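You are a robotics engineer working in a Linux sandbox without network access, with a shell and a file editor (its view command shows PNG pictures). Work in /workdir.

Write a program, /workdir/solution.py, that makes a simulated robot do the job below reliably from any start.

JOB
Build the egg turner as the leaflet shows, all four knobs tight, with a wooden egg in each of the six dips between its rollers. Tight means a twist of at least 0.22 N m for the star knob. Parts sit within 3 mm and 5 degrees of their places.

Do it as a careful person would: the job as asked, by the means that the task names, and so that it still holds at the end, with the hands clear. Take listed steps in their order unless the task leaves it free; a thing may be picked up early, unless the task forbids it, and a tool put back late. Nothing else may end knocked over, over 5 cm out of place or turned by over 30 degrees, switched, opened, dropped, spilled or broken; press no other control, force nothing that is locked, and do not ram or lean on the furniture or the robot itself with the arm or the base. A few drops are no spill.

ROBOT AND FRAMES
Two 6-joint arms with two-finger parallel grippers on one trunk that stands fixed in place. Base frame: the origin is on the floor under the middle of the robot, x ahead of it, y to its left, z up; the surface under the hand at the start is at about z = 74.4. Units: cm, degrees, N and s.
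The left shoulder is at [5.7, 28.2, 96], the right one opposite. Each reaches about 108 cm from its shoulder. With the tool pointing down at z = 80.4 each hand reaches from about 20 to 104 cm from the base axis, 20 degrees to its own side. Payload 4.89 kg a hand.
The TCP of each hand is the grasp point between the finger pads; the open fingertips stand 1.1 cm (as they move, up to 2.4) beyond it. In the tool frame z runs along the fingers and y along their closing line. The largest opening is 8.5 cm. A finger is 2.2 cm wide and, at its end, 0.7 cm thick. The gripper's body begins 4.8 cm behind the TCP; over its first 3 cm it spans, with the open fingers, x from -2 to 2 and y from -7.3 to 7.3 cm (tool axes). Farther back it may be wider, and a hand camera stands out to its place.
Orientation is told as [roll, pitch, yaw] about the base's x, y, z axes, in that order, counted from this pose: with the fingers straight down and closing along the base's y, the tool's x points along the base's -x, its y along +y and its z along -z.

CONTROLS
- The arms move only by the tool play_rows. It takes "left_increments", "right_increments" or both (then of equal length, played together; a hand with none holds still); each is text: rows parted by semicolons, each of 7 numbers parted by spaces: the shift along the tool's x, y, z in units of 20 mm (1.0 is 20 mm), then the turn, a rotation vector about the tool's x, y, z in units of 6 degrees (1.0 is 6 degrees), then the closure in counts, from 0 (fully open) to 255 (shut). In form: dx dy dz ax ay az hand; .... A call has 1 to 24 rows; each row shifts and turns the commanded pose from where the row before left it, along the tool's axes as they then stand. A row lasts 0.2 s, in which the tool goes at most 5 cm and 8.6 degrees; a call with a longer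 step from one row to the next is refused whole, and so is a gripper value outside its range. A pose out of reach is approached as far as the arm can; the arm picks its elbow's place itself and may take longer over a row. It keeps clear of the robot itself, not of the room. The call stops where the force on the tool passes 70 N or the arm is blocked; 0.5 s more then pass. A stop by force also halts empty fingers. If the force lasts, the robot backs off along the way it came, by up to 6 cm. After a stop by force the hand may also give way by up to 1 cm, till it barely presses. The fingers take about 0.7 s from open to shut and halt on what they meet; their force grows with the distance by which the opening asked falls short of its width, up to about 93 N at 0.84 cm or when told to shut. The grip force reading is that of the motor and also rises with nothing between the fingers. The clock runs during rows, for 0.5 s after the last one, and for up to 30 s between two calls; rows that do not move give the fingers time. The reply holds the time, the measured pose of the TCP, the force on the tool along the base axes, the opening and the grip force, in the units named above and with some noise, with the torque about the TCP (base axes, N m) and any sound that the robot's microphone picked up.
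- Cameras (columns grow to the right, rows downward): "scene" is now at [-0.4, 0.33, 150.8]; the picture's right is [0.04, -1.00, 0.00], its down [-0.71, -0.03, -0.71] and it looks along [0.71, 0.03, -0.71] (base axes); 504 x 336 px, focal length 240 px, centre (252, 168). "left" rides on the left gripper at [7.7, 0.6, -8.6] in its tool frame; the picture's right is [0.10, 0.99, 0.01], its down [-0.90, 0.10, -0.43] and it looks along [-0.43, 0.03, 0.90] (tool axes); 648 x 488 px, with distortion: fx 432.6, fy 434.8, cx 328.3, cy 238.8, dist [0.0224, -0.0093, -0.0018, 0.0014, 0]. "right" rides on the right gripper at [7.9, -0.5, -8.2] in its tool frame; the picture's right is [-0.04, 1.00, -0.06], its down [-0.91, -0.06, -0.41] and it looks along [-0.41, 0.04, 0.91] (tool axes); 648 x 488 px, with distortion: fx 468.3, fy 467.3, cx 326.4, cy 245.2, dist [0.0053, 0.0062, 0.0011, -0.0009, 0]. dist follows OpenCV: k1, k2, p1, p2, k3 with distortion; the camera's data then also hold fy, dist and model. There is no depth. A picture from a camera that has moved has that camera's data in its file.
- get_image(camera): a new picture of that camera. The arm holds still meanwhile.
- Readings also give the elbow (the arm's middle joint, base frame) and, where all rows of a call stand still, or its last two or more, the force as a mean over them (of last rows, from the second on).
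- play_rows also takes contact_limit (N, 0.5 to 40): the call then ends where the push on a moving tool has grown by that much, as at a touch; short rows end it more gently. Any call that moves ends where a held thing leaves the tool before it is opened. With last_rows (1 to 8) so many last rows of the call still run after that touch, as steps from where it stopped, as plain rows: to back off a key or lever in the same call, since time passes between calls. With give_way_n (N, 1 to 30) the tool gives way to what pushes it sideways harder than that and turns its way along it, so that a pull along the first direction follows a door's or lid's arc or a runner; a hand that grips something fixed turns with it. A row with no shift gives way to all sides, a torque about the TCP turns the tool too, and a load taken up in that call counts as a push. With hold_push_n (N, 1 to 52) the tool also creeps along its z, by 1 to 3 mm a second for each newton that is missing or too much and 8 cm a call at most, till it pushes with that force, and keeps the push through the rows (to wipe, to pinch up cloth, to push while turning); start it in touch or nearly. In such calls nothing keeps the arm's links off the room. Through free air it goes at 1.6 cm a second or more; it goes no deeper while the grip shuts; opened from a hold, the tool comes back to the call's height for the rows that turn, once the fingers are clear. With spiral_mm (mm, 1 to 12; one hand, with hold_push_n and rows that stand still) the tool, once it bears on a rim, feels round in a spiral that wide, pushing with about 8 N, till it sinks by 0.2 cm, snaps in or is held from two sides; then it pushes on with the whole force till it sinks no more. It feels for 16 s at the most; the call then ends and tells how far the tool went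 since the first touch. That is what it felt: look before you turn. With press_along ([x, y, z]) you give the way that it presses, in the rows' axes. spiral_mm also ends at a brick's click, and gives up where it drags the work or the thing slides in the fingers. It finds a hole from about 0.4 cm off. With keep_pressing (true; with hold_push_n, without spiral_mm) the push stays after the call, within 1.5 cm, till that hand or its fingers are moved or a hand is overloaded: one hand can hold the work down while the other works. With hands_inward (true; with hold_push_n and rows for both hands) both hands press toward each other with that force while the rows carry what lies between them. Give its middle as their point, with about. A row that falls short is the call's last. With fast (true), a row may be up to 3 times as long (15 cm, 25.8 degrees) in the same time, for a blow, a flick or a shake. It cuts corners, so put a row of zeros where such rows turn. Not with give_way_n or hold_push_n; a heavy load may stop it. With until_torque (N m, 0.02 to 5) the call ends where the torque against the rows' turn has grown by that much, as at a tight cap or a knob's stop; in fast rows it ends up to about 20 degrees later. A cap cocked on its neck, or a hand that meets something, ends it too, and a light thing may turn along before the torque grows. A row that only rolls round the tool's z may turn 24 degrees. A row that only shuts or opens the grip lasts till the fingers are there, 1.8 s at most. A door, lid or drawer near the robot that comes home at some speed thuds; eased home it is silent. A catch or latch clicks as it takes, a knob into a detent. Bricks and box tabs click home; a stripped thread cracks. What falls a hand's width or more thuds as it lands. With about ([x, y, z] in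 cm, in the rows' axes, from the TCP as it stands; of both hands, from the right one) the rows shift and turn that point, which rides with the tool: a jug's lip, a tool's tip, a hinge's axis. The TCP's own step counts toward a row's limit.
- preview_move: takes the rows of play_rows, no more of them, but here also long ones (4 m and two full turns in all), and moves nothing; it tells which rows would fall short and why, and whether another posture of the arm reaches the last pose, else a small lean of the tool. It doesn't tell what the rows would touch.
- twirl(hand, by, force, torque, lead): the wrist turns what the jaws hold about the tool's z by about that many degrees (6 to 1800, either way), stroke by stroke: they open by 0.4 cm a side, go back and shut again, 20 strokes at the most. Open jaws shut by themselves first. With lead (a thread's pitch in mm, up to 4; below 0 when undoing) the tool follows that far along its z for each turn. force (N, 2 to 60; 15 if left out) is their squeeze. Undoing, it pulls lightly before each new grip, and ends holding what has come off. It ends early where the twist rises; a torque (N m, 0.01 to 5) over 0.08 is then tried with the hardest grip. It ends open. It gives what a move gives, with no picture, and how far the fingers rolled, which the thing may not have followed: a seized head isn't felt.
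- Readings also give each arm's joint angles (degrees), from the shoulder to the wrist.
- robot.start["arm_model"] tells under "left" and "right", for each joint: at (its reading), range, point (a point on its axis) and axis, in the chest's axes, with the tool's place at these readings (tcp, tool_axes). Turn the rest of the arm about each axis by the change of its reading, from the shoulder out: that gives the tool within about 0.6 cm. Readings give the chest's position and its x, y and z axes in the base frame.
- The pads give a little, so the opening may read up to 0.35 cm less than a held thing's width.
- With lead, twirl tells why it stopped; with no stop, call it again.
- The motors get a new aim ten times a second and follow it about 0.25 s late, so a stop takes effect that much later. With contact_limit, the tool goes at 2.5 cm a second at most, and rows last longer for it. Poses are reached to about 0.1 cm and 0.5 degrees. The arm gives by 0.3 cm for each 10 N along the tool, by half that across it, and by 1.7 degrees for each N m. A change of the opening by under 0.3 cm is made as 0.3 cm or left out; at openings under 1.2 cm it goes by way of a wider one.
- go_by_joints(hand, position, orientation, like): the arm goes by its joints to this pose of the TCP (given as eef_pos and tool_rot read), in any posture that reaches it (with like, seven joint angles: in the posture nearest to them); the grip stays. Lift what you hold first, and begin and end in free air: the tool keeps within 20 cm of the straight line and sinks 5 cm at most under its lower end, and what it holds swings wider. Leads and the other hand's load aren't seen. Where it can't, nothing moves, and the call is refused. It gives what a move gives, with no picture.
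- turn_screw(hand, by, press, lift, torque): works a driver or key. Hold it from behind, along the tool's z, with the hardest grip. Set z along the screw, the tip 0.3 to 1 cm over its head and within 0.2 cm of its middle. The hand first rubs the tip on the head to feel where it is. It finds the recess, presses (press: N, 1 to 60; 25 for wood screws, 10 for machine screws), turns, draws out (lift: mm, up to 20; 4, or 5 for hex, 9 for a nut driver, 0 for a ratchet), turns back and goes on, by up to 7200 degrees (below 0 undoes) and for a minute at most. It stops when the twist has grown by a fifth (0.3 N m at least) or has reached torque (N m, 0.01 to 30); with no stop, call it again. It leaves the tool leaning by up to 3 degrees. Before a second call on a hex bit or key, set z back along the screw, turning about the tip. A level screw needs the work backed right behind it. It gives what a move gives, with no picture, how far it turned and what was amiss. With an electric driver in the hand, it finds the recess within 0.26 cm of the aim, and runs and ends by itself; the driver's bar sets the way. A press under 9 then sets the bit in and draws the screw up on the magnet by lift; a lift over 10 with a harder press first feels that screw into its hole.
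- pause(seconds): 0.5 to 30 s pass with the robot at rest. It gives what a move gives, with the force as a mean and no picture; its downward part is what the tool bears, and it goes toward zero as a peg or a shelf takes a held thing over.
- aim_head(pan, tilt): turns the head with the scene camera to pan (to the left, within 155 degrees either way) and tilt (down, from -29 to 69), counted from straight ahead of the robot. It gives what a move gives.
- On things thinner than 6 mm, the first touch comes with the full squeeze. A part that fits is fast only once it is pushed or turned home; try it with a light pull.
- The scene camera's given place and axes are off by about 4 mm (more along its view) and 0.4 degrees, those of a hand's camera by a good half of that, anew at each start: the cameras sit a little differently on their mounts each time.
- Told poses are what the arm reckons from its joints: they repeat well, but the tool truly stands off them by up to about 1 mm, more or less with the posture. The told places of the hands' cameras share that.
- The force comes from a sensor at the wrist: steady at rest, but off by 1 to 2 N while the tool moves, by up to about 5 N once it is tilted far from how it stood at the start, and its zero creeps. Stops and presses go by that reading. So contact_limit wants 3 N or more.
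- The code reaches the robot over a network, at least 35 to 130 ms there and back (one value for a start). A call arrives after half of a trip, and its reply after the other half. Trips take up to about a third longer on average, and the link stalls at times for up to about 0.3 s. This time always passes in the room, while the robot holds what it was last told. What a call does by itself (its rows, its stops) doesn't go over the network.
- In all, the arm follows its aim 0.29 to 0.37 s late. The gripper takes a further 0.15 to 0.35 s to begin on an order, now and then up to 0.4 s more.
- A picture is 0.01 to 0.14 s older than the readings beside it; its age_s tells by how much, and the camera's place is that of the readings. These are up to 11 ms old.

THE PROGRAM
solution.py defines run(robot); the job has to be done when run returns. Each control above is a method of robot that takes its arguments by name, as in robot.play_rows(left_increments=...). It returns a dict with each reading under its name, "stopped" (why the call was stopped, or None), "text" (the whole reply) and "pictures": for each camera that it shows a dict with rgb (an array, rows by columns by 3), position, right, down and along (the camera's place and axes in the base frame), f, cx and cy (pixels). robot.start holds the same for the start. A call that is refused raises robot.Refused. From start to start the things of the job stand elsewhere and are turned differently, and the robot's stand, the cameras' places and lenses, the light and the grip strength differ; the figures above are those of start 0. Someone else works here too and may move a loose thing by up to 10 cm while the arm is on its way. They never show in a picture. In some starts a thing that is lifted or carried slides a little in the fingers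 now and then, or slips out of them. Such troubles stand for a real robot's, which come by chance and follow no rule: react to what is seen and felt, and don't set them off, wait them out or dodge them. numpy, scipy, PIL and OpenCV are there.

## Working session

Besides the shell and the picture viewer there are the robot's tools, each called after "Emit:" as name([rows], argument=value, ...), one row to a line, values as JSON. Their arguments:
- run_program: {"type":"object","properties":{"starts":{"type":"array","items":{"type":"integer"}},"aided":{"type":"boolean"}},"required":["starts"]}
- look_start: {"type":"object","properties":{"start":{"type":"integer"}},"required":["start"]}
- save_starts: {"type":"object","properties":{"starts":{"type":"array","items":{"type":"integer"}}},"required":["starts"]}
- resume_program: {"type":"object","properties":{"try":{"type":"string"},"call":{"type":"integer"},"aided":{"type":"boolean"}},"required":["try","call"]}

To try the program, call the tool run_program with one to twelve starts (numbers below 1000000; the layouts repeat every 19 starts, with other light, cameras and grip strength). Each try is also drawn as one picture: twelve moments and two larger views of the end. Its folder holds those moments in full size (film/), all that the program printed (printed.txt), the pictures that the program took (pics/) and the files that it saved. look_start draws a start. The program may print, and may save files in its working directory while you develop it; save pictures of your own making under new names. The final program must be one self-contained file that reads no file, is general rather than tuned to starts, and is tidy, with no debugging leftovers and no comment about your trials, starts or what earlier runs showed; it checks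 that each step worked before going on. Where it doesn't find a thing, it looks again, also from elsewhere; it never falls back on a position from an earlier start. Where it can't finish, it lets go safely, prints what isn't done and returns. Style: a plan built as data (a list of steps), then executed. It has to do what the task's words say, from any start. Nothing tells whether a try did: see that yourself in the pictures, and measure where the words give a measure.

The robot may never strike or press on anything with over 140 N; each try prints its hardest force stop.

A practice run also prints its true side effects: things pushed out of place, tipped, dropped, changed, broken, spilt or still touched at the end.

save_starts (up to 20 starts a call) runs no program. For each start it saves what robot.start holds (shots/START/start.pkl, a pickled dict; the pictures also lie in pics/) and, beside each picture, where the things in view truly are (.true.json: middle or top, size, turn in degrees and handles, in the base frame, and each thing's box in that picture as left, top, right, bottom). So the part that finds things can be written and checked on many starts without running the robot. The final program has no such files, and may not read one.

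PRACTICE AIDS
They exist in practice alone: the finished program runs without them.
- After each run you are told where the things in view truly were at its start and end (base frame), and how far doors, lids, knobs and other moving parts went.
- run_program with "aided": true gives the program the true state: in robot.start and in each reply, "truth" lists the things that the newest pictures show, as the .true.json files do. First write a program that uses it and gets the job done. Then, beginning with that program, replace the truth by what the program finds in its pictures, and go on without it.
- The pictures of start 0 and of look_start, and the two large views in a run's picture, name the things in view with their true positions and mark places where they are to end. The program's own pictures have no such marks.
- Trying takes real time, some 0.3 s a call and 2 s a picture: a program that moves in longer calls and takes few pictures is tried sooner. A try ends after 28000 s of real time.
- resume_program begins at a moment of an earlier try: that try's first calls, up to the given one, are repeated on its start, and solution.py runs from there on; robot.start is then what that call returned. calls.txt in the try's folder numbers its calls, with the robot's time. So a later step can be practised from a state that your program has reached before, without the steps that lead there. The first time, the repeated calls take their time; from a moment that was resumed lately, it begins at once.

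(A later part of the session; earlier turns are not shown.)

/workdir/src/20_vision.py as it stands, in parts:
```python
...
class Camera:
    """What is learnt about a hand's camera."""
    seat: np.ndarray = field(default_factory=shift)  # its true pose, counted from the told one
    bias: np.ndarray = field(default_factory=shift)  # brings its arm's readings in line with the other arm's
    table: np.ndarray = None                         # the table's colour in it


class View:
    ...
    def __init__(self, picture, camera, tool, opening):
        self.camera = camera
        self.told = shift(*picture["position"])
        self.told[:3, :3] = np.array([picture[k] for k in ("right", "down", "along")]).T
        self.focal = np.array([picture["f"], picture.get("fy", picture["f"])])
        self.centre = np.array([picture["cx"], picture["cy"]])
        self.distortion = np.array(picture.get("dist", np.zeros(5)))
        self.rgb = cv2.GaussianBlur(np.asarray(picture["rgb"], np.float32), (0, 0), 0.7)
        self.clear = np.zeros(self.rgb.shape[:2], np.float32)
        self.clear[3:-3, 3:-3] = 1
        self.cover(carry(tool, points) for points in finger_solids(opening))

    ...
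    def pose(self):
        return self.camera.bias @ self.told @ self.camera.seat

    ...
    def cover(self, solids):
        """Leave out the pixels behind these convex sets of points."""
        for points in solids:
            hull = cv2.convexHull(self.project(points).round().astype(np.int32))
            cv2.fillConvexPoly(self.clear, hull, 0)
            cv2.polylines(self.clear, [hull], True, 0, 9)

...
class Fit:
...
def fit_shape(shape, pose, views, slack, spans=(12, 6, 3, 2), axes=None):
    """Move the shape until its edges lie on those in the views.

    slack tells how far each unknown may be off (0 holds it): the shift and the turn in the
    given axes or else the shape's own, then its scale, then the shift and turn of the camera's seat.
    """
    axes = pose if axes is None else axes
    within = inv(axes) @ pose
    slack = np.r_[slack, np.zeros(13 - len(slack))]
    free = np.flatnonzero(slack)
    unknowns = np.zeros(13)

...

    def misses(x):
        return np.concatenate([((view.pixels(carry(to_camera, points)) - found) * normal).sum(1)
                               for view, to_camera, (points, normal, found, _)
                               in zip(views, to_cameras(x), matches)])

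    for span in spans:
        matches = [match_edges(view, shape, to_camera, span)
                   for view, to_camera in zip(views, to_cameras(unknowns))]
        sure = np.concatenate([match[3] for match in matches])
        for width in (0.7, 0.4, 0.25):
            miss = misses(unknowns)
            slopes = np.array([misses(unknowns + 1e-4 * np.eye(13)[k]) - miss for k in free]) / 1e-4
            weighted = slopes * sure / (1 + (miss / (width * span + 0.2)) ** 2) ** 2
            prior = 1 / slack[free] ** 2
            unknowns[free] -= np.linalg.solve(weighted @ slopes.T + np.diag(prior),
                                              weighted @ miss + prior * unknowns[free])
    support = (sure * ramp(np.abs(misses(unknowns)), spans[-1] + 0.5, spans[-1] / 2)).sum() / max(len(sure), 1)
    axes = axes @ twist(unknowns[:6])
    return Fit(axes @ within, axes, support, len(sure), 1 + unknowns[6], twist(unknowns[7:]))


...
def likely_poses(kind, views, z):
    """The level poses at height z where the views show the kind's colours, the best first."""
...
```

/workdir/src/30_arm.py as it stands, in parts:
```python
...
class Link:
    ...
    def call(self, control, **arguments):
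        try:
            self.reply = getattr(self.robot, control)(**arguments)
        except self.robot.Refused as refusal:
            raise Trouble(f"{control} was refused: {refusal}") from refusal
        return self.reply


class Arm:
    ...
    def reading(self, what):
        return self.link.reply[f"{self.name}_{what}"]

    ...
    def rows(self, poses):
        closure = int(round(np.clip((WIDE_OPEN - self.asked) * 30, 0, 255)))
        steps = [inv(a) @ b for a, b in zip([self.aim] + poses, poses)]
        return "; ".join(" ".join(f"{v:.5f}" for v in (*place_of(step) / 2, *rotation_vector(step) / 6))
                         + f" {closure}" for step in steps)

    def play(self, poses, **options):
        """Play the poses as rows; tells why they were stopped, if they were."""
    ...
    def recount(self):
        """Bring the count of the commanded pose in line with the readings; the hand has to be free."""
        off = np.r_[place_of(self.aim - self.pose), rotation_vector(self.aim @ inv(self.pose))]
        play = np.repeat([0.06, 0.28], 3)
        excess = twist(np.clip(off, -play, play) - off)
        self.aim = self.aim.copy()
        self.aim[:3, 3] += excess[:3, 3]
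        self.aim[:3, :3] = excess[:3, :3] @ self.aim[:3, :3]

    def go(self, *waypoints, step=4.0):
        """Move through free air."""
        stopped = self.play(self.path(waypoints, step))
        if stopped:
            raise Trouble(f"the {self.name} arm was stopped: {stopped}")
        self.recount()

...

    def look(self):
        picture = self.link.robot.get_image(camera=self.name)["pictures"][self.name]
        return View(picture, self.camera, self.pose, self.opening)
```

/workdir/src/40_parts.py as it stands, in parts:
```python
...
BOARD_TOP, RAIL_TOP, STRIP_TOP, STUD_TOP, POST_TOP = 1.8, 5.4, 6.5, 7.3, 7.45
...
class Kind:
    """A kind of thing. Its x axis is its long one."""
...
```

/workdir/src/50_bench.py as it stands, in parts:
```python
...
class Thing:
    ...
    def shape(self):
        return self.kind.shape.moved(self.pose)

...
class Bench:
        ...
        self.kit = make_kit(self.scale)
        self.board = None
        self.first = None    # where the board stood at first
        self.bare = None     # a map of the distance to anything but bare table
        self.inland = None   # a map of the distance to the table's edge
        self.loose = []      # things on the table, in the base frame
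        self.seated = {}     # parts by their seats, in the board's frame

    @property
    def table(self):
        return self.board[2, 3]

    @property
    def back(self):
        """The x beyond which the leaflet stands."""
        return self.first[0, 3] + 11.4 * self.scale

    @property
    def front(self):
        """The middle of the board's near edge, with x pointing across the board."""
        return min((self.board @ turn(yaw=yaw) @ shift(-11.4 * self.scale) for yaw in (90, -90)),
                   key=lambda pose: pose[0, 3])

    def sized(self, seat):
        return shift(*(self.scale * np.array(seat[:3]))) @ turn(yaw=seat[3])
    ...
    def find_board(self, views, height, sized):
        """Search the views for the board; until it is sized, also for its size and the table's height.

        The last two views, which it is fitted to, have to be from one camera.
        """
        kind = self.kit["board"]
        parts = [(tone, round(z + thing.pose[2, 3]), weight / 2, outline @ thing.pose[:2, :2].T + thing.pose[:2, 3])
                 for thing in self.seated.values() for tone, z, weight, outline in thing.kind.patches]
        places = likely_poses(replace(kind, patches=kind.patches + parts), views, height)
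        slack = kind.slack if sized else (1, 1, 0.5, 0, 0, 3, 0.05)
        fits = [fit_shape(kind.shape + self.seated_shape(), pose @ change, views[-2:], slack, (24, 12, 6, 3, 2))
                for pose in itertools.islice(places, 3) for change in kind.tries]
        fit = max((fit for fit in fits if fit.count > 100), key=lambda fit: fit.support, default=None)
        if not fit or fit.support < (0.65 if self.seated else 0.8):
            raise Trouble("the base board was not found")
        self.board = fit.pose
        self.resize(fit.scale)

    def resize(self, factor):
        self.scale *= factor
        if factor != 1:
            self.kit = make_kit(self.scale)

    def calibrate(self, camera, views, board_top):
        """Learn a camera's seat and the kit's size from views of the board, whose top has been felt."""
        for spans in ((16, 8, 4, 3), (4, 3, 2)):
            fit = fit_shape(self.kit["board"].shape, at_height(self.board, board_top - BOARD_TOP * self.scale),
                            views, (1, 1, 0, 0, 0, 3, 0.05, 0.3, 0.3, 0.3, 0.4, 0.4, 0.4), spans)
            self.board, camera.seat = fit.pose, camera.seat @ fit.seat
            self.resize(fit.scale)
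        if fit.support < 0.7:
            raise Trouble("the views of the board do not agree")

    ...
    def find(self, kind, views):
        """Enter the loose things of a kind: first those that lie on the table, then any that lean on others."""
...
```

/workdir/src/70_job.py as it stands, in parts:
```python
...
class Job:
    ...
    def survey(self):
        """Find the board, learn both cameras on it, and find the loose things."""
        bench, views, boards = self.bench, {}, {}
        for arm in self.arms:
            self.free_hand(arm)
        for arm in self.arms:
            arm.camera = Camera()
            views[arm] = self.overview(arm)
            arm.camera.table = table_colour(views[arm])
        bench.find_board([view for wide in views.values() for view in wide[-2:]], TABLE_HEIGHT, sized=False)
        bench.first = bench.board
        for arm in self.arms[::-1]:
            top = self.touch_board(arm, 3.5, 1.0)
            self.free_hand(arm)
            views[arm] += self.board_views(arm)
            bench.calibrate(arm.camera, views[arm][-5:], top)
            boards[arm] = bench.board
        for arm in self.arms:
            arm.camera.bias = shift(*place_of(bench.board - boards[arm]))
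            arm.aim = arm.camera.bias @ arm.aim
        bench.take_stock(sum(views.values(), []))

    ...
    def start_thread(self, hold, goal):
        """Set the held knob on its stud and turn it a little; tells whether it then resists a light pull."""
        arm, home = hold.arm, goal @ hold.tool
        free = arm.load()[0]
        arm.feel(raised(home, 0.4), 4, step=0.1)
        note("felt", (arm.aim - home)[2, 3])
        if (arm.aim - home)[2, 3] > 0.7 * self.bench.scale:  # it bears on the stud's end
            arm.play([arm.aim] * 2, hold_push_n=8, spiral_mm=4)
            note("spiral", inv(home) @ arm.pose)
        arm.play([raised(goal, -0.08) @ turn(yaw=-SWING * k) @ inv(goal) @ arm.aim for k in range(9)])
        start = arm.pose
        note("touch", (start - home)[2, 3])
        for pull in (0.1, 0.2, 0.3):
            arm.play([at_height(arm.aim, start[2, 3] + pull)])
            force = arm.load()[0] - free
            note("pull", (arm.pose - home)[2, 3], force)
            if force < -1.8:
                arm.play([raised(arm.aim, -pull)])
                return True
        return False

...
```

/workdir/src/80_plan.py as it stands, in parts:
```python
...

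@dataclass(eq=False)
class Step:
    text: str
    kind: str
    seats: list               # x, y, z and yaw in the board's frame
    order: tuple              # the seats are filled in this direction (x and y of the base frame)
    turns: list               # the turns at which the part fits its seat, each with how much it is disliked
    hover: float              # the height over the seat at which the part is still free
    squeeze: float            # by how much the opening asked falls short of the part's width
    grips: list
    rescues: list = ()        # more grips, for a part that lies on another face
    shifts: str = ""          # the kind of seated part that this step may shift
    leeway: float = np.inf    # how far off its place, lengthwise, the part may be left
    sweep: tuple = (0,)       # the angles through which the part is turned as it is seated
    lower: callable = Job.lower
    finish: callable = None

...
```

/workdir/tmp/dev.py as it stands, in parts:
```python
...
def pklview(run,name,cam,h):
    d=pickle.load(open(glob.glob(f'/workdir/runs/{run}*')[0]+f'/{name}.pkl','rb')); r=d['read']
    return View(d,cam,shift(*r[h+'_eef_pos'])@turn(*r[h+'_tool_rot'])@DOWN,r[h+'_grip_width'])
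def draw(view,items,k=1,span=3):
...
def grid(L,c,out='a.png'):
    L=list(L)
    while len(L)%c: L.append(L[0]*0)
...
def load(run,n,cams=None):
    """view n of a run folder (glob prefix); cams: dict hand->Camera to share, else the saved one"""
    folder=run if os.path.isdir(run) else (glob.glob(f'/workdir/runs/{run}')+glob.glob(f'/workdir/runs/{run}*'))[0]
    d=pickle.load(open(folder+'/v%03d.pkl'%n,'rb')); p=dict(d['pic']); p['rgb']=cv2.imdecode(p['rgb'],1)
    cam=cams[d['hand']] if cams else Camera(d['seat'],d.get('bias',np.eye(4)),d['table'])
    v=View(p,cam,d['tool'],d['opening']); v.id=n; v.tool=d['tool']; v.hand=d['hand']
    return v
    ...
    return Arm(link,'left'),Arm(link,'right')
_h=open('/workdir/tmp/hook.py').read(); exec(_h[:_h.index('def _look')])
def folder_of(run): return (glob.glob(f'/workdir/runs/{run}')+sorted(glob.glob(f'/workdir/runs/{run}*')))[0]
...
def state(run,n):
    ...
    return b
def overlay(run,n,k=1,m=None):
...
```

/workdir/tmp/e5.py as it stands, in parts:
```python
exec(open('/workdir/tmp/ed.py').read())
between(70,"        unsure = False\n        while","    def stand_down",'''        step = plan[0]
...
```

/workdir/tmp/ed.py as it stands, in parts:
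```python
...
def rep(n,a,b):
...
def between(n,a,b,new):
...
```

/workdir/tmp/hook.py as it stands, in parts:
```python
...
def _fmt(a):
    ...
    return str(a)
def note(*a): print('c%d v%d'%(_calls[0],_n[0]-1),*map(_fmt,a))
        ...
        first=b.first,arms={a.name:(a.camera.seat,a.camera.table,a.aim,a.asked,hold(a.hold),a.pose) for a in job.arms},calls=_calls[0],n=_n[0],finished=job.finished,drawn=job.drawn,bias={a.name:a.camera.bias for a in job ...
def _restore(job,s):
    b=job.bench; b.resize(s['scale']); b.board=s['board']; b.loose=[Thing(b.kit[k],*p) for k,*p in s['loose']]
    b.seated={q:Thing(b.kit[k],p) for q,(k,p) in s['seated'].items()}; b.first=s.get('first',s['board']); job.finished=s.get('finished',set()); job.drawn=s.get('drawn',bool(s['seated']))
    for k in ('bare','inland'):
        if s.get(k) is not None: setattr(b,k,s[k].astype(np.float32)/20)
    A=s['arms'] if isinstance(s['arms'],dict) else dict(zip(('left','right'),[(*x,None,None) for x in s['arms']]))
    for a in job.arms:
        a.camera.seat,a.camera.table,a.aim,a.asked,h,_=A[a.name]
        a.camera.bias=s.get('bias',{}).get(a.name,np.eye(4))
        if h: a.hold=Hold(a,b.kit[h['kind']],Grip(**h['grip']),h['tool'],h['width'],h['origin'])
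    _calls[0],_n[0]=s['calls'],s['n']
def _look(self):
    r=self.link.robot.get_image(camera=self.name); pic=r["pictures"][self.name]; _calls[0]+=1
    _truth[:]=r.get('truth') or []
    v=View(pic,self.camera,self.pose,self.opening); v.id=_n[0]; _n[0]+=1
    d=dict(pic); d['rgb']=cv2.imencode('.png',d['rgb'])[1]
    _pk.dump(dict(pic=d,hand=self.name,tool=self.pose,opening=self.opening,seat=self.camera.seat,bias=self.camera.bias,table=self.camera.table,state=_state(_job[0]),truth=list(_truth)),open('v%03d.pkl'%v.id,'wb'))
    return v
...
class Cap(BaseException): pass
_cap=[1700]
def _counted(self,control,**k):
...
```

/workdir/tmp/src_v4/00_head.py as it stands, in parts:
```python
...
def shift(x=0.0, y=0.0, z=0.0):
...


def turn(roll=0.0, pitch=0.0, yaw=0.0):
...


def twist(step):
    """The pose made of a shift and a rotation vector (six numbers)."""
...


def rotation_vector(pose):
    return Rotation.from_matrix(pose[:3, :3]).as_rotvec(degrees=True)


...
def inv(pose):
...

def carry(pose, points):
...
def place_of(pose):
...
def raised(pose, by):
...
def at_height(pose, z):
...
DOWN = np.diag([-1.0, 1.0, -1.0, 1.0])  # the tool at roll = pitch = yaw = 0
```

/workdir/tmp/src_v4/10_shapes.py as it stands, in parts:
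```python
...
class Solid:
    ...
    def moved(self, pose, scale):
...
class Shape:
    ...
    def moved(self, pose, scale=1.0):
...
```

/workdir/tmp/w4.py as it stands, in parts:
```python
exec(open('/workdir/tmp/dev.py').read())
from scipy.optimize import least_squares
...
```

```bash
cd /workdir && cat tmp/ed.py && cp -r src tmp/src_v5 && cat > tmp/e1.py <<'E'
exec(open('/workdir/tmp/ed.py').read())
rep(0,'''def rotation_vector(pose):''','''def amended(pose, step):
    """The pose, shifted and turned on the spot by six numbers in the base's axes."""
    return shift(*place_of(pose)) @ twist(step) @ shift(*-place_of(pose)) @ pose


def rotation_vector(pose):''')
between(20,'@dataclass\nclass Camera','        self.focal =','''@dataclass
class Camera:
    """What is learnt about a hand's camera, and by it about the arm."""
    seat: np.ndarray = field(default_factory=shift)                # its true pose, counted from the told one
    bias: np.ndarray = field(default_factory=lambda: np.zeros(6))  # amends the tool's pose as it is read
    table: np.ndarray = None                                       # the table's colour in it


class View:
    """A picture from a hand's camera, taken with the tool's pose reading as given."""

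    def __init__(self, picture, camera, tool, opening):
        told = shift(*picture["position"])
        told[:3, :3] = np.array([picture[k] for k in ("right", "down", "along")]).T
        self.camera, self.tool, self.mount = camera, tool, inv(tool) @ told
''')
rep(20,'self.cover(carry(tool, points) for','self.cover(carry(amended(tool, camera.bias), points) for')
rep(20,'return self.camera.bias @ self.told @ self.camera.seat','return amended(self.tool, self.camera.bias) @ self.mount @ self.camera.seat')
rep(20,'''    seat: np.ndarray


def fit''','''    seat: np.ndarray
    lean: np.ndarray


def fit''')
between(20,'    slack tells how far','    def misses(x)','''    slack tells how far each unknown may be off (0 holds it): the shift and the turn in the given
    axes or else the shape's own, its scale, the shift and the turn of the camera's seat, and the
    lean of the tool against its readings.
    """
    axes = pose if axes is None else axes
    within = inv(axes) @ pose
    pivots = [shift(*place_of(view.tool)) for view in views]
    cameras = [inv(pivot) @ view.pose for pivot, view in zip(pivots, views)]
    slack = np.r_[slack, np.zeros(15 - len(slack))]
    free = np.flatnonzero(slack)
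    unknowns = np.zeros(15)

    def to_cameras(x):
        thing = axes @ twist(x[:6]) @ within @ np.diag([1 + x[6]] * 3 + [1])
        seat, lean = twist(x[7:13]), twist([0, 0, 0, *x[13:], 0])
        return [inv(pivot @ lean @ camera @ seat) @ thing for pivot, camera in zip(pivots, cameras)]

''')
rep(20,'np.eye(13)[k]','np.eye(15)[k]')
rep(20,'twist(unknowns[7:]))','twist(unknowns[7:13]), unknowns[13:])')
between(30,'    @property\n    def pose(self)','    @property\n    def opening','''    @property
    def told(self):
        return shift(*self.reading("eef_pos")) @ turn(*self.reading("tool_rot")) @ DOWN

    @property
    def pose(self):
        return amended(self.told, self.camera.bias)

''')
rep(30,'''        steps = [inv(a) @ b for a, b in zip([self.aim] + poses, poses)]
''','''        poses = [amended(pose, -self.camera.bias) for pose in [self.aim, *poses]]
        steps = [inv(a) @ b for a, b in zip(poses, poses[1:])]
''')
between(30,'        excess = twist','    def go(','''        self.aim = amended(self.aim, np.clip(off, -play, play) - off)

''')
between(30,'    def look(self)','        return View','''    def look(self):
        """A view, once the arm has come to rest."""
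        self.link.call("pause", seconds=0.5)
        picture = self.link.robot.get_image(camera=self.name)["pictures"][self.name]
''')
rep(30,'self.camera, self.pose, self.opening)','self.camera, self.told, self.opening)')
between(50,'''        """Learn a camera's seat''','            self.resize(fit.scale)\n        if fit.support < 0.7','''        """Learn a camera's seat, its tool's lean and the kit's size from views of the board, whose top was felt."""
        slack = (1, 1, 0, 0, 0, 3, 0.05, 0.3, 0.3, 0.3, 0.4, 0.4, 0.4, 0.2, 0.2)
        for spans in ((16, 8, 4, 3), (4, 3, 2)):
            board = at_height(self.board, board_top - BOARD_TOP * self.scale)
            fit = fit_shape(self.kit["board"].shape, board, views, slack, spans)
            self.board, camera.seat = fit.pose, camera.seat @ fit.seat
            camera.bias[3:5] += fit.lean
''')
rep(70,'''            arm.camera = Camera()
''','''            arm.camera = Camera()
            arm.aim = arm.pose
''')
rep(70,'''            boards[arm] = bench.board
''','''            boards[arm], arm.aim = bench.board, amended(arm.aim, arm.camera.bias)
''')
rep(70,'''            arm.camera.bias = shift(*place_of(bench.board - boards[arm]))
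            arm.aim = arm.camera.bias @ arm.aim
''','''            arm.camera.bias[:3] = place_of(bench.board - boards[arm])
            arm.aim = shift(*arm.camera.bias[:3]) @ arm.aim
''')
between(70,'        note("felt"','        arm.play([raised(goal, -0.08)','''        note("felt", (arm.aim - home)[2, 3])
''')
E
python3 tmp/e1.py
python3 - <<'E'
import re
p='/workdir/tmp/hook.py'; s=open(p).read()
s=s.replace("a.camera.bias=s.get('bias',{}).get(a.name,np.eye(4))","a.camera.bias=_bias(s.get('bias',{}).get(a.name,np.eye(4)))")
s=s.replace("def _restore(","def _bias(b): return b if b.shape==(6,) else np.r_[b[:3,3],0,0,0]\ndef _restore(")
s=s.replace("    r=self.link.robot.get_image","    self.link.call('pause',seconds=.5); r=self.link.robot.get_image")
s=s.replace("View(pic,self.camera,self.pose,","View(pic,self.camera,self.told,").replace("tool=self.pose,opening","told=self.told,tool=self.pose,opening").replace("_cap=[1700]","_cap=[2300]")
open(p,'w').write(s)
p='/workdir/tmp/dev.py'; s=open(p).read()
s=s.replace("d.get('bias',np.eye(4))","_bias(d.get('bias',np.eye(4)))").replace("v=View(p,cam,d['tool'],d['opening']); v.id=n; v.tool=d['tool'];","v=View(p,cam,d['told'] if 'told' in d else amended(d['tool'],-_bias(d.get('bias',np.eye(4)))),d['opening']); v.id=n;")
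open(p,'w').write(s)
E
cat > tmp/w6.py <<'E'
exec(open('/workdir/tmp/dev.py').read())
for run in ('036_start119','037_start119'):
    S=pickle.load(open(folder_of(run)+'/v011.pkl','rb'))['state']; b=state(run,10); b1=state(run,11)
    cam=Camera(table=S['arms']['left'][1]); V=[load(run,n,{'left':cam}) for n in range(6,11)]
    b.calibrate(cam,V,b1.table+BOARD_TOP*b1.scale); print(_fmt(b.board),b.scale,_fmt(cam.seat),cam.bias)
    run='036_start119'; v=load(run,17,{'left':cam}); s=pickle.load(open(folder_of(run)+'/v016.pkl','rb'))['state']; h=s['arms']['left'][4]
    sh=state(run,17).kit['rail'].shape.moved(inv(h['tool'])); tool=amended(v.tool,cam.bias)
    for sl in (Kind.held,(0.1,.02,.02,0,0,.3),(0.1,.2,.02,0,0,.3)):
        f=fit_shape(sh,tool,[v],sl); print('  held',f.support,f.count,_fmt(inv(tool)@f.pose))
grid([draw(v,[(sh,tool)],1.5)],1)
E
python3 tmp/w6.py
```

```text
import glob
def _f(n): return glob.glob(f'/workdir/src/{n}*.py')[0]
def rep(n,a,b):
    s=open(_f(n)).read(); assert s.count(a)==1,(s.count(a),a); open(_f(n),'w').write(s.replace(a,b))
def between(n,a,b,new):
    s=open(_f(n)).read(); i=s.index(a); j=s.index(b,i) if b else len(s); open(_f(n),'w').write(s[:i]+new+s[j:])
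<88.39 1.61 75.11 | 0.00 0.00 -86.46> 1.0024618361881725 <-0.01 0.16 -0.18 | -0.30 0.29 -0.04> [0.    0.    0.    0.612 0.221 0.   ]
  held 0.8164323386573963 81 <0.12 -0.08 -0.01 | -0.00 0.00 0.00>
  held 0.8243813684903658 83 <0.12 -0.02 -0.02 | 0.00 0.00 -0.56>
  held 0.8216662328481497 81 <0.12 -0.06 -0.02 | 0.00 0.00 -0.19>
<88.39 1.60 75.12 | 0.00 0.00 -86.48> 1.003935167268112 <0.06 0.15 -0.25 | -0.28 0.16 -0.06> [0.    0.    0.    0.597 0.223 0.   ]
  held 0.792419399632898 81 <0.16 -0.03 -0.01 | 0.00 0.00 0.00>
  held 0.7930198304500253 83 <0.16 -0.01 -0.01 | 0.00 0.00 -0.24>
  held 0.7806953344032794 83 <0.16 -0.02 -0.01 | 0.00 0.00 -0.14>
```

```bash
cd /workdir && grep -n -B14 -A8 "Setback" runs/036_start127/printed.txt | head -75 | cut -c1-260; echo; grep -B8 -A2 "cannot be seated" runs/036_start116/printed.txt | cut -c1-200 | head -50; grep -B12 -A2 "no roller" runs/036_start122/printed.txt | cut -c1-250
```

```text
6-c48 v16 in hand 0.92 162 <0.01 -0.09 0.17 | -0.00 6.00 0.00>
7-c49 v17 in hand 0.88 77 <0.00 0.03 0.02 | 0.00 0.00 0.00>
8-c49 v17 board 0.93 0.92 216 <-0.02 -0.01 0.00 | 0.00 0.00 0.09>
9-c51 v18 in hand 0.88 78 <-0.01 0.05 0.02 | -0.00 0.00 -0.00>
10-c54 v18 lowered True 0.23
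11-c55 v18 draw 4.20 4.14
12-c60 v19 board 0.96 0.96 462 <0.04 0.05 0.00 | 0.00 0.00 0.22>
13-c60 v19    seat rail [0 -9.70] True 0.89 251 <0.02 -0.04 -0.00 | 0.00 0.00 -0.04>
14-c60 v19 == CHECKPOINT mount rail clock 139.30 19:07
15-c60 v19 hold rail [0 6.90 1.80 0] left <10.76 0.00 3.85 | 0.00 0.00 180.00> 1.65 None
16-c62 v20 follow rail 0.99 193 <-0.02 -0.07 0.00 | 0.00 0.00 0.02>
17-c64 v21 follow rail 0.98 124 <0.03 0.06 0.00 | 0.00 0.00 -0.07>
18-c67 v21 width 1.67 1.70
19-c68 v21 REPLY play_rows stopped in row 4 (left hand): the held thing left the tool; the commanded pose is now the measured one []
20:Setback: the rail slipped out of the fingers.
21-c68 v21 == CHECKPOINT take_stock rail clock 151.00 19:07
22-c89 v29 board 0.92 0.92 853 <-0.07 -0.01 0.00 | 0.00 0.00 0.09>
23-c95 v32 board 0.96 0.95 1129 <-0.02 0.02 0.00 | 0.00 0.00 0.05>
24-c95 v32    seat rail [0 -9.70] True 0.92 740 <-0.00 -0.04 0.00 | 0.00 0.00 -0.14>
25-c95 v32    seat rail [0 6.90] False 0.14 589 <-0.06 -0.38 -0.01 | 0.00 0.00 -0.22>
26-c101 v35 stock [[rail 0.94 False <88.76 23.37 73.93 | 0.00 0.00 176.02>]] 20
27-c101 v35 == CHECKPOINT mount rail clock 217.40 19:08
28-c101 v35 hold rail [0 6.90 1.80 0] left <10.76 0.00 3.85 | 0.00 0.00 180.00> 1.71 None
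--
78-c188 v60 in hand 0.91 41 <0.02 0.03 0.00 | 0.00 0.00 0.00>
79-c188 v60 board 0.93 0.96 180 <0.01 0.01 0.00 | 0.00 0.00 -0.11>
80-c190 v61 in hand 0.97 41 <-0.07 -0.00 -0.00 | 0.00 0.00 0.00>
81-c192 v61 lowered True 0.04
82-c197 v62 board 0.93 0.90 344 <-0.03 -0.03 0.00 | 0.00 0.00 -0.02>
83-c197 v62    seat roller [-9.30 -1.40] True 0.93 152 <0.04 -0.01 -0.00 | 0.00 0.24 0.21>
84-c197 v62    seat roller [-3.10 -1.40] True 0.91 148 <-0.05 0.04 -0.00 | 0.00 0.24 0.10>
85-c197 v62    seat roller [3.10 -1.40] True 0.89 151 <-0.11 -0.01 -0.00 | 0.00 0.18 0.11>
86-c197 v62 == CHECKPOINT mount roller clock 378.20 19:10
87-c197 v62 hold roller [9.30 -1.40 4.70 90] right <-3.30 0.19 1.38 | -8.00 0.00 0.00> 1.53 None
88-c199 v63 follow roller 0.96 161 <-0.02 -0.03 0.02 | 0.00 -0.00 -0.07>
89-c201 v64 follow roller 0.95 105 <-0.01 0.03 0.01 | -0.00 0.02 0.09>
90-c204 v64 width 3.44 3.43
91-c206 v64 REPLY play_rows stopped in row 10 (right hand): the held thing left the tool; the commanded pose is now the measured one []
92:Setback: the roller slipped out of the fingers.
93-c206 v64 == CHECKPOINT take_stock roller clock 393.70 19:10
94-c223 v72 board 0.86 0.80 661 <0.01 -0.03 0.00 | 0.00 0.00 0.06>
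95-c229 v75 board 0.92 0.90 840 <-0.01 0.02 0.00 | 0.00 0.00 0.07>
96-c229 v75    seat roller [-9.30 -1.40] True 0.90 413 <0.03 -0.04 0.02 | 0.00 0.38 0.21>
97-c229 v75    seat roller [-3.10 -1.40] True 0.92 406 <-0.04 0.05 0.02 | 0.00 0.32 0.12>
98-c229 v75    seat roller [3.10 -1.40] True 0.91 446 <-0.11 0.00 0.00 | 0.00 0.21 0.18>
99-c229 v75    seat roller [9.30 -1.40] False 0.24 392 <-0.34 -0.13 0.01 | -0.00 0.94 -0.05>
100-c229 v75 stock [] 15
101-c229 v75 == CHECKPOINT mount roller clock 428.10 19:12
102:Setback: no roller was found that can be taken.
103-c229 v75 == CHECKPOINT take_stock roller clock 428.10 19:12
104-c247 v83 board 0.88 0.84 595 <0.03 -0.02 0.00 | 0.00 0.00 -0.05>
105-c253 v86 board 0.92 0.90 825 <-0.03 0.04 0.00 | 0.00 0.00 0.03>
106-c253 v86    seat roller [-9.30 -1.40] True 0.90 411 <0.03 -0.03 0.03 | 0.00 0.39 0.30>
107-c253 v86    seat roller [-3.10 -1.40] True 0.91 407 <-0.04 0.06 0.01 | 0.00 0.39 0.18>
108-c253 v86    seat roller [3.10 -1.40] True 0.92 449 <-0.09 -0.00 -0.01 | 0.00 0.24 0.17>
109-c253 v86    seat roller [9.30 -1.40] False 0.24 387 <-0.36 -0.12 0.00 | 0.00 0.96 0.11>
110-c253 v86 stock [] 15
111-c253 v86 == CHECKPOINT mount roller clock 492.80 19:14
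112:Setback: no roller was found that can be taken.
113-c253 v86 == CHECKPOINT take_stock roller clock 492.80 19:14
114-c271 v94 board 0.88 0.83 663 <0.02 -0.03 0.00 | 0.00 0.00 -0.04>
115-c277 v97 board 0.92 0.93 808 <0.02 0.02 0.00 | 0.00 0.00 0.03>
116-c277 v97    seat roller [-9.30 -1.40] True 0.91 405 <0.03 -0.02 0.03 | 0.00 0.40 0.23>
117-c277 v97    seat roller [-3.10 -1.40] True 0.87 406 <-0.04 0.07 0.01 | 0.00 0.32 0.10>
118-c277 v97    seat roller [3.10 -1.40] True 0.91 445 <-0.09 0.00 -0.02 | 0.00 0.12 0.15>
119-c277 v97    seat roller [9.30 -1.40] False 0.22 387 <-0.32 -0.10 0.01 | 0.00 1.12 0.09>
120-c277 v97 stock [] 15
121-c277 v97 == CHECKPOINT mount roller clock 558.80 19:15
122:Setback: no roller was found that can be taken.
123-c277 v97 == CHECKPOINT take_stock roller clock 558.80 19:15
124-c295 v105 board 0.90 0.93 571 <0.01 -0.04 0.00 | 0.00 0.00 -0.02>
125-c301 v108 board 0.91 0.87 808 <-0.01 0.04 0.00 | 0.00 0.00 0.03>
126-c301 v108    seat roller [-9.30 -1.40] True 0.91 408 <0.02 -0.03 0.05 | 0.00 0.41 0.24>
127-c301 v108    seat roller [-3.10 -1.40] True 0.90 406 <-0.04 0.06 0.03 | 0.00 0.31 0.16>
128-c301 v108    seat roller [3.10 -1.40] True 0.92 444 <-0.10 0.00 0.00 | 0.00 0.09 0.14>

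c103 v31 == CHECKPOINT mount roller clock 223.40 19:09
c103 v31 hold roller [3.10 -1.40 4.70 90] right <-3.25 0.00 1.29 | 0.00 18.00 0.00> 2.24 None
c105 v32 follow roller 0.92 102 <0.04 0.07 -0.01 | -0.00 0.01 0.07>
c107 v33 follow roller 0.92 81 <0.04 0.03 0.01 | 0.00 0.01 -0.05>
c110 v33 width 3.81 3.80
c114 v34 in hand 0.99 113 <-0.42 -0.02 0.34 | 0.00 13.21 0.00>
c115 v35 in hand 0.67 43 <-0.39 0.03 0.04 | -0.00 0.00 -0.00>
c115 v35 board 0.65 0.46 74 <-0.04 0.02 0.00 | 0.00 0.00 0.01>
Setback: the roller cannot be seated as it is held.
c115 v35 == CHECKPOINT take_stock roller clock 243.60 19:09
c138 v43 board 0.91 0.95 630 <0.00 -0.03 0.00 | 0.00 0.00 0.02>
--
c151 v49 == CHECKPOINT mount roller clock 324.80 19:11
c151 v49 hold roller [3.10 -1.40 4.70 90] right <-3.25 0.00 1.29 | 0.00 18.00 0.00> 2.37 None
c153 v50 follow roller 0.95 98 <0.00 0.02 -0.01 | 0.00 0.00 0.04>
c155 v51 follow roller 0.88 77 <0.02 0.01 0.02 | -0.00 0.02 -0.04>
c158 v51 width 3.76 3.80
c162 v52 in hand 0.99 112 <-0.15 0.20 0.28 | -0.00 11.05 0.00>
c163 v53 in hand 0.92 43 <-0.30 0.02 0.03 | 0.00 0.00 0.00>
c163 v53 board 0.68 0.45 74 <-0.01 0.02 0.00 | 0.00 0.00 0.03>
Setback: the roller cannot be seated as it is held.
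c163 v53 == CHECKPOINT take_stock roller clock 350.20 19:11
c186 v61 board 0.91 0.96 588 <0.00 0.02 0.00 | 0.00 0.00 -0.06>
--
c199 v67 == CHECKPOINT mount roller clock 442.20 19:13
c199 v67 hold roller [3.10 -1.40 4.70 90] right <-3.25 0.00 1.29 | 0.00 18.00 0.00> 2.36 None
c201 v68 follow roller 0.95 98 <0.01 -0.00 -0.01 | 0.00 0.01 0.00>
c203 v69 follow roller 0.93 77 <0.07 0.03 0.00 | -0.00 0.01 -0.04>
c206 v69 width 3.76 3.80
c210 v70 in hand 0.99 113 <-0.36 -0.16 0.14 | 0.00 7.63 -0.00>
c211 v71 in hand 0.93 42 <-0.11 0.06 0.00 | 0.00 0.00 -0.00>
c211 v71 board 0.66 0.45 75 <-0.04 0.01 0.00 | 0.00 0.00 -0.03>
Setback: the roller cannot be seated as it is held.
c211 v71 == CHECKPOINT take_stock roller clock 467.40 19:14
c234 v79 board 0.92 0.96 632 <0.03 0.02 0.00 | 0.00 0.00 -0.05>
c169 v55 follow roller 0.91 120 <-0.08 0.08 -0.03 | -0.00 0.03 0.03>
c172 v55 width 3.68 3.75
c175 v56 in hand 0.90 99 <-0.14 0.08 -0.03 | -0.00 -0.47 -0.00>
c176 v57 in hand 0.74 56 <0.03 -0.02 0.01 | -0.00 0.00 -0.00>
c176 v57 board 0.96 0.90 157 <-0.06 -0.07 0.00 | 0.00 0.00 -0.06>
c178 v58 in hand 0.84 59 <-0.04 0.01 0.01 | 0.00 0.00 -0.00>
c180 v58 lowered True 0.03
c185 v59 board 0.89 0.82 248 <-0.00 0.05 0.00 | 0.00 0.00 0.03>
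c185 v59    seat roller [-9.30 -1.40] True 0.97 134 <0.13 -0.03 -0.00 | 0.00 0.09 -0.06>
c185 v59    seat roller [-3.10 -1.40] True 0.92 137 <0.05 -0.03 -0.00 | 0.00 0.02 0.07>
c185 v59    seat roller [3.10 -1.40] True 0.94 135 <-0.05 -0.06 0.00 | 0.00 0.07 0.13>
c185 v59 == CHECKPOINT mount roller clock 398.50 19:13
Setback: no roller was found that can be taken.
c185 v59 == CHECKPOINT take_stock roller clock 398.50 19:13
c202 v67 board 0.90 0.91 554 <0.07 -0.05 0.00 | 0.00 0.00 -0.04>
```

```bash
cd /workdir && cat tmp/t7.py; cat show.py; cat tmp/x4.py
```

```text
exec(open('/workdir/tmp/dev.py').read())
import time
cv2.setNumThreads(1)
res=pickle.load(open('/workdir/tmp/cal010.pkl','rb'))
def bench_of(s):
    l,r,B,sc=res[s]
    b=Bench(); b.board=b.first=B; b.resize(sc)
    L,b.bare=pickle.load(open(f'/workdir/tmp/loose{s}.pkl','rb')); b.loose=[Thing(b.kit[k],b.kit[k].steadied(p)) for k,p in L]
    return b
def tell(v):
    T=v.hold.tool@DOWN
    return '%s%.0f/%.0f'%(v.hold.arm.name[0].upper(),abs(v.hold.grip.frame[0,3]),tilt_of(v.tools[0]@DOWN))
def draw_in(b):
    way=.5
    while way < LONGEST_DRAW and on_map(b.bare, carry(b.front, [(-way - 0.5, y, 0) for y in np.linspace(-16, 16, 65) *b.scale])).min() > 0.1: way+=.1
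    b.board=shift(*(-way*b.front[:3,0]))@b.board; return way
if __name__=='__main__' and len(sys.argv)>1 and sys.argv[0].endswith('t7.py'):
  for s in map(int,sys.argv[1].split(',')):
    b=bench_of(s); arms=fake_arms(s)
    out=[]; t0=time.time()
    for step in PLAN:
        out.append('| '+step.kind)
        for seat in sorted(step.seats, key=lambda seat: b.place(seat)[:2, 3] @ step.order):
            things=[t for t in b.loose if t.kind.name==step.kind]
            h=choose_transfer(b,arms,step,seat,things,[])
            if h:
                b.loose.remove(h.taking.thing)
                out.append((tell(h.taking)+'>' if h.meeting is not None else '')+tell(h.leaving)+':%.1f'%h.cost)
            else: out.append('NONE')
            if not b.seated: way=draw_in(b)
            b.seated[seat]=Thing(b.kit[step.kind],b.sized(seat))
            if step.finish:
                v=choose_visit(b,arms,step.grips,seat,(180,120,60)); out.append('(%s %d %.1f)'%(tell(v),(len(v.tools)-1)*SWING,v.cost))
    print(s,'draw %.1f'%way,' '.join(out),'t%.0f'%(time.time()-t0),flush=True)
#!/usr/bin/env python3
"""show.py run n,n,n [columns] [size] [p]"""
exec(open('/workdir/tmp/dev.py').read())
a=sys.argv; ns=list(map(int,a[2].split(','))); c=int(a[3]) if len(a)>3 else 3; k=float(a[4]) if len(a)>4 else .8
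ims=[plain(load(a[1],n),k) if len(a)>5 else overlay(a[1],n,k) for n in ns]
grid(ims,min(c,len(ns)))
def run(robot):
    job=resumed(robot)
    task,step,seat=next(job.tasks(PLAN))
    try: task(job,step,seat)
    except Trouble as t: print(t)
    for a in job.arms: a.look()
```

```bash
cd /workdir && cat > tmp/w7.py <<'E'
exec(open('/workdir/tmp/dev.py').read())
run='036_start127'; b=state(run,'ck229'); V=[load(run,n) for n in range(65,76)]
print([(t.kind.name,_fmt(t.pose),t.fallen) for t in b.loose])
k=b.kit['roller']
for p in itertools.islice(likely_poses(k,V,b.table+k.rest),12): print(_fmt(p))
b.find(k,V); print([(round(s,2),_fmt(t.pose)) for s,t in b.scored])
grid([overlay(run,n,.8,'ck229') for n in (65,67,68,73)],2)
E
python3 tmp/w7.py
```

```text
[('egg', '<70.83 26.35 75.79 | 0.00 -4.91 107.24>', np.False_), ('egg', '<68.97 -10.43 76.33 | 0.00 11.90 7.06>', np.False_), ('egg', '<68.43 -4.25 76.30 | -0.00 -9.43 27.04>', np.False_), ('egg', '<68.02 7.20 76.32 | 0.00 -3.26 -146.99>', np.False_), ('egg', '<67.73 13.20 76.32 | 0.00 -2.89 31.50>', np.False_), ('egg', '<68.42 1.45 76.31 | 0.00 -3.45 -176.09>', np.False_), ('bar', '<106.47 44.88 73.91 | 0.00 0.00 2.25>', np.False_), ('strip', '<87.57 29.24 73.95 | 0.00 0.00 170.89>', np.False_), ('strip', '<84.99 35.09 73.93 | 0.00 0.00 -0.23>', np.False_), ('knob', '<64.60 -21.47 73.88 | 0.00 0.00 -0.23>', np.False_), ('knob', '<71.81 -31.11 73.89 | 0.00 0.00 61.57>', np.False_), ('knob', '<72.24 -39.93 73.89 | 0.00 0.00 -1.22>', np.False_), ('knob', '<72.26 -25.83 73.90 | 0.00 0.00 51.71>', np.False_), ('tray', '<68.17 4.38 73.91 | 0.00 0.00 93.21>', np.False_), ('rack', '<90.45 -32.68 73.89 | 0.00 0.00 92.23>', np.False_)]
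<87.75 -18.75 76.34 | 0.00 0.00 72.00>
<55.50 -58.75 76.34 | 0.00 0.00 78.00>
<89.25 75.75 76.34 | 0.00 0.00 174.00>
<72.00 -25.75 76.34 | 0.00 0.00 -150.00>
<82.00 -63.75 76.34 | 0.00 0.00 168.00>
<64.50 -21.25 76.34 | 0.00 0.00 180.00>
<96.75 8.25 76.34 | 0.00 0.00 -30.00>
<96.50 2.00 76.34 | 0.00 0.00 -30.00>
<78.75 -63.00 76.34 | 0.00 0.00 174.00>
<72.00 -39.75 76.34 | 0.00 0.00 -174.00>
<125.50 -8.25 76.34 | 0.00 0.00 102.00>
<71.50 -31.25 76.34 | 0.00 0.00 174.00>
[(np.float64(0.29), '<89.73 67.22 80.72 | 0.00 -1.42 176.82>')]
```

View /workdir/tmp/a.png

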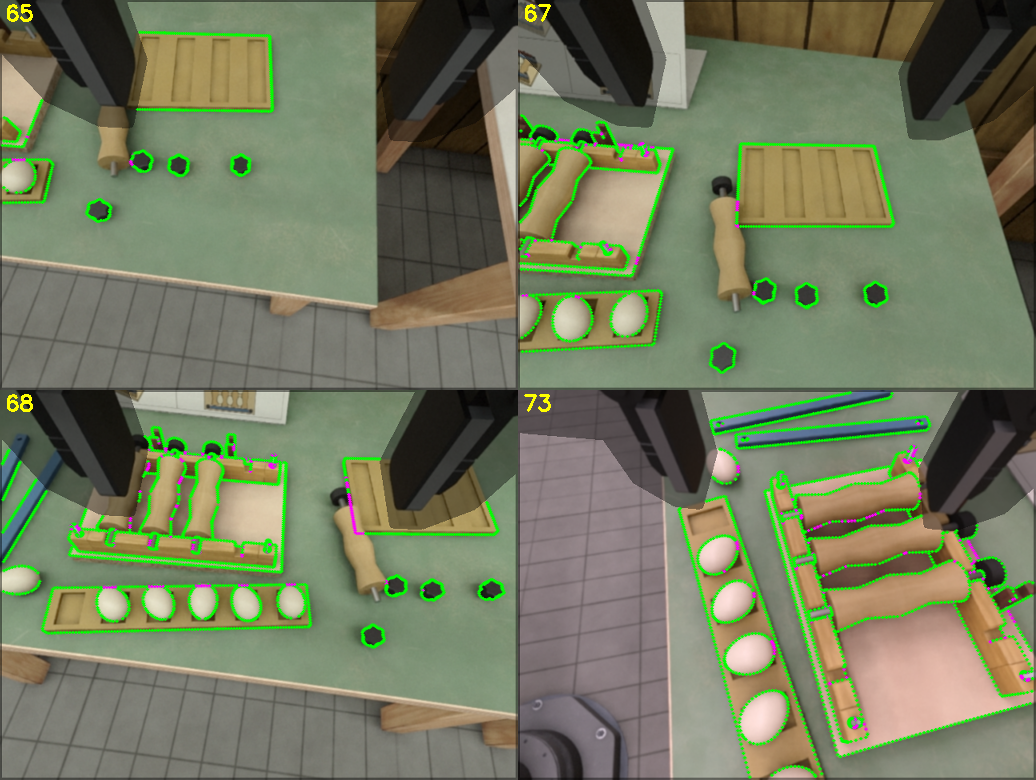

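```bash
cd /workdir && grep -B6 -A3 "fell short" runs/036_start118/printed.txt | cut -c1-220 | head -40; grep -B7 -A1 "could not be gripped" runs/036_start126/printed.txt | cut -c1-200; grep -B4 "cannot be seated" runs/036_start129/printed.txt | cut -c1-200; echo; grep -h "in hand" runs/03[16]*/printed.txt | awk '{p=$(NF-1); if (p<0)p=-p; if(p>3) n++; t++} END{print n,t}'; for f in runs/03[16]*/printed.txt; do awk -v f=$(echo $f | cut -c15-17) '/ hold /{k=$4; h=$0; sub(/.*</,"",h)} / in hand /{p=$(NF-1); if (p>3||p<-3) printf "%s:%s ", k, p} END{print " <- " f}' $f; done
```

```text
c780 v188 follow knob 0.66 45 <0.00 0.03 0.00 | 0.00 -0.00 0.34>
c783 v188 width 2.67 2.75
c784 v188 OFF COURSE right <0.05 -0.01 0.21 | 1.78 0.53 -0.57> [78.67 [15.51 17.01 6.69 21.84]]
c787 v190 in hand 0.26 24 <-0.41 -0.04 0.06 | 0.00 0.00 -0.00>
Setback: the board is not where it was.
c787 v190 == CHECKPOINT take_stock knob clock 1727.50 19:57
Setback: the right arm was stopped: it fell short.
c788 v190 == CHECKPOINT take_stock knob clock 1730.20 19:57
c792 v190 OFF COURSE right <-0.02 0.17 -0.07 | 1.34 0.11 -0.47> [79.12 [14.82 16.63 8.61 21.89]]
c810 v198 board 0.94 0.94 427 <0.27 -0.14 0.00 | 0.00 0.00 1.11>
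c204 v61    seat strip [0 6.90] True 0.96 148 <-0.10 0.07 -0.01 | 0.00 0.00 0.01>
c204 v61 == CHECKPOINT mount knob clock 382.90 19:09
c204 v61 hold knob [-13.50 6.90 6.50 0] left <-0.09 0.16 3.43 | -0.00 -6.00 -60.00> 0.63 None
c206 v62 follow knob 0.91 48 <0.01 -0.01 0.00 | 0.00 0.00 0.22>
c208 v63 follow knob 0.92 44 <-0.00 0.00 0.00 | 0.00 0.00 0.01>
c211 v63 width 1.50 2.54
c212 v63 missed <0.03 0.03 0.03 | -0.18 0.10 0.17>
Setback: the knob could not be gripped.
c213 v63 == CHECKPOINT take_stock knob clock 396.20 19:09
c89 v27 width 3.45 3.50
c92 v28 in hand 0.85 94 <0.05 -0.06 0.04 | -0.00 -3.97 0.00>
c93 v29 in hand 0.93 43 <0.15 0.02 0.00 | -0.00 0.00 0.00>
c93 v29 board 0.94 0.97 86 <-0.04 0.02 0.00 | 0.00 0.00 -0.09>
Setback: the roller cannot be seated as it is held.
--
c135 v45 width 3.45 3.50
c138 v46 in hand 0.84 96 <0.04 -0.06 0.03 | 0.00 -3.90 -0.00>
c139 v47 in hand 0.90 43 <0.14 0.00 0.00 | 0.00 0.00 -0.00>
c139 v47 board 0.93 0.92 90 <0.01 -0.01 0.00 | 0.00 0.00 -0.06>
Setback: the roller cannot be seated as it is held.

28 1267
 <- 102
 <- 103
rail:4.79  <- 104
roller:3.19  <- 105
 <- 106
knob:3.50  <- 107
knob:-13.22 knob:-10.51  <- 111
 <- 112
rail:4.40 rail:4.55 roller:4.22  <- 95/
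 <- 96/
rail:3.34 knob:-3.55  <- 97/
knob:-9.85 knob:-7.90 knob:-8.63 knob:-8.76 knob:-6.52 knob:-8.06 knob:-8.77 knob:-5.95  <- 99/
 <- 114
roller:13.21 roller:11.05 roller:7.63  <- 116
 <- 117
 <- 118
 <- 119
 <- 120
roller:5.84  <- 122
roller:3.19  <- 126
rail:6.00  <- 127
 <- 128
roller:-3.97 roller:-3.90  <- 129
roller:3.24 roller:3.48  <- 132
```

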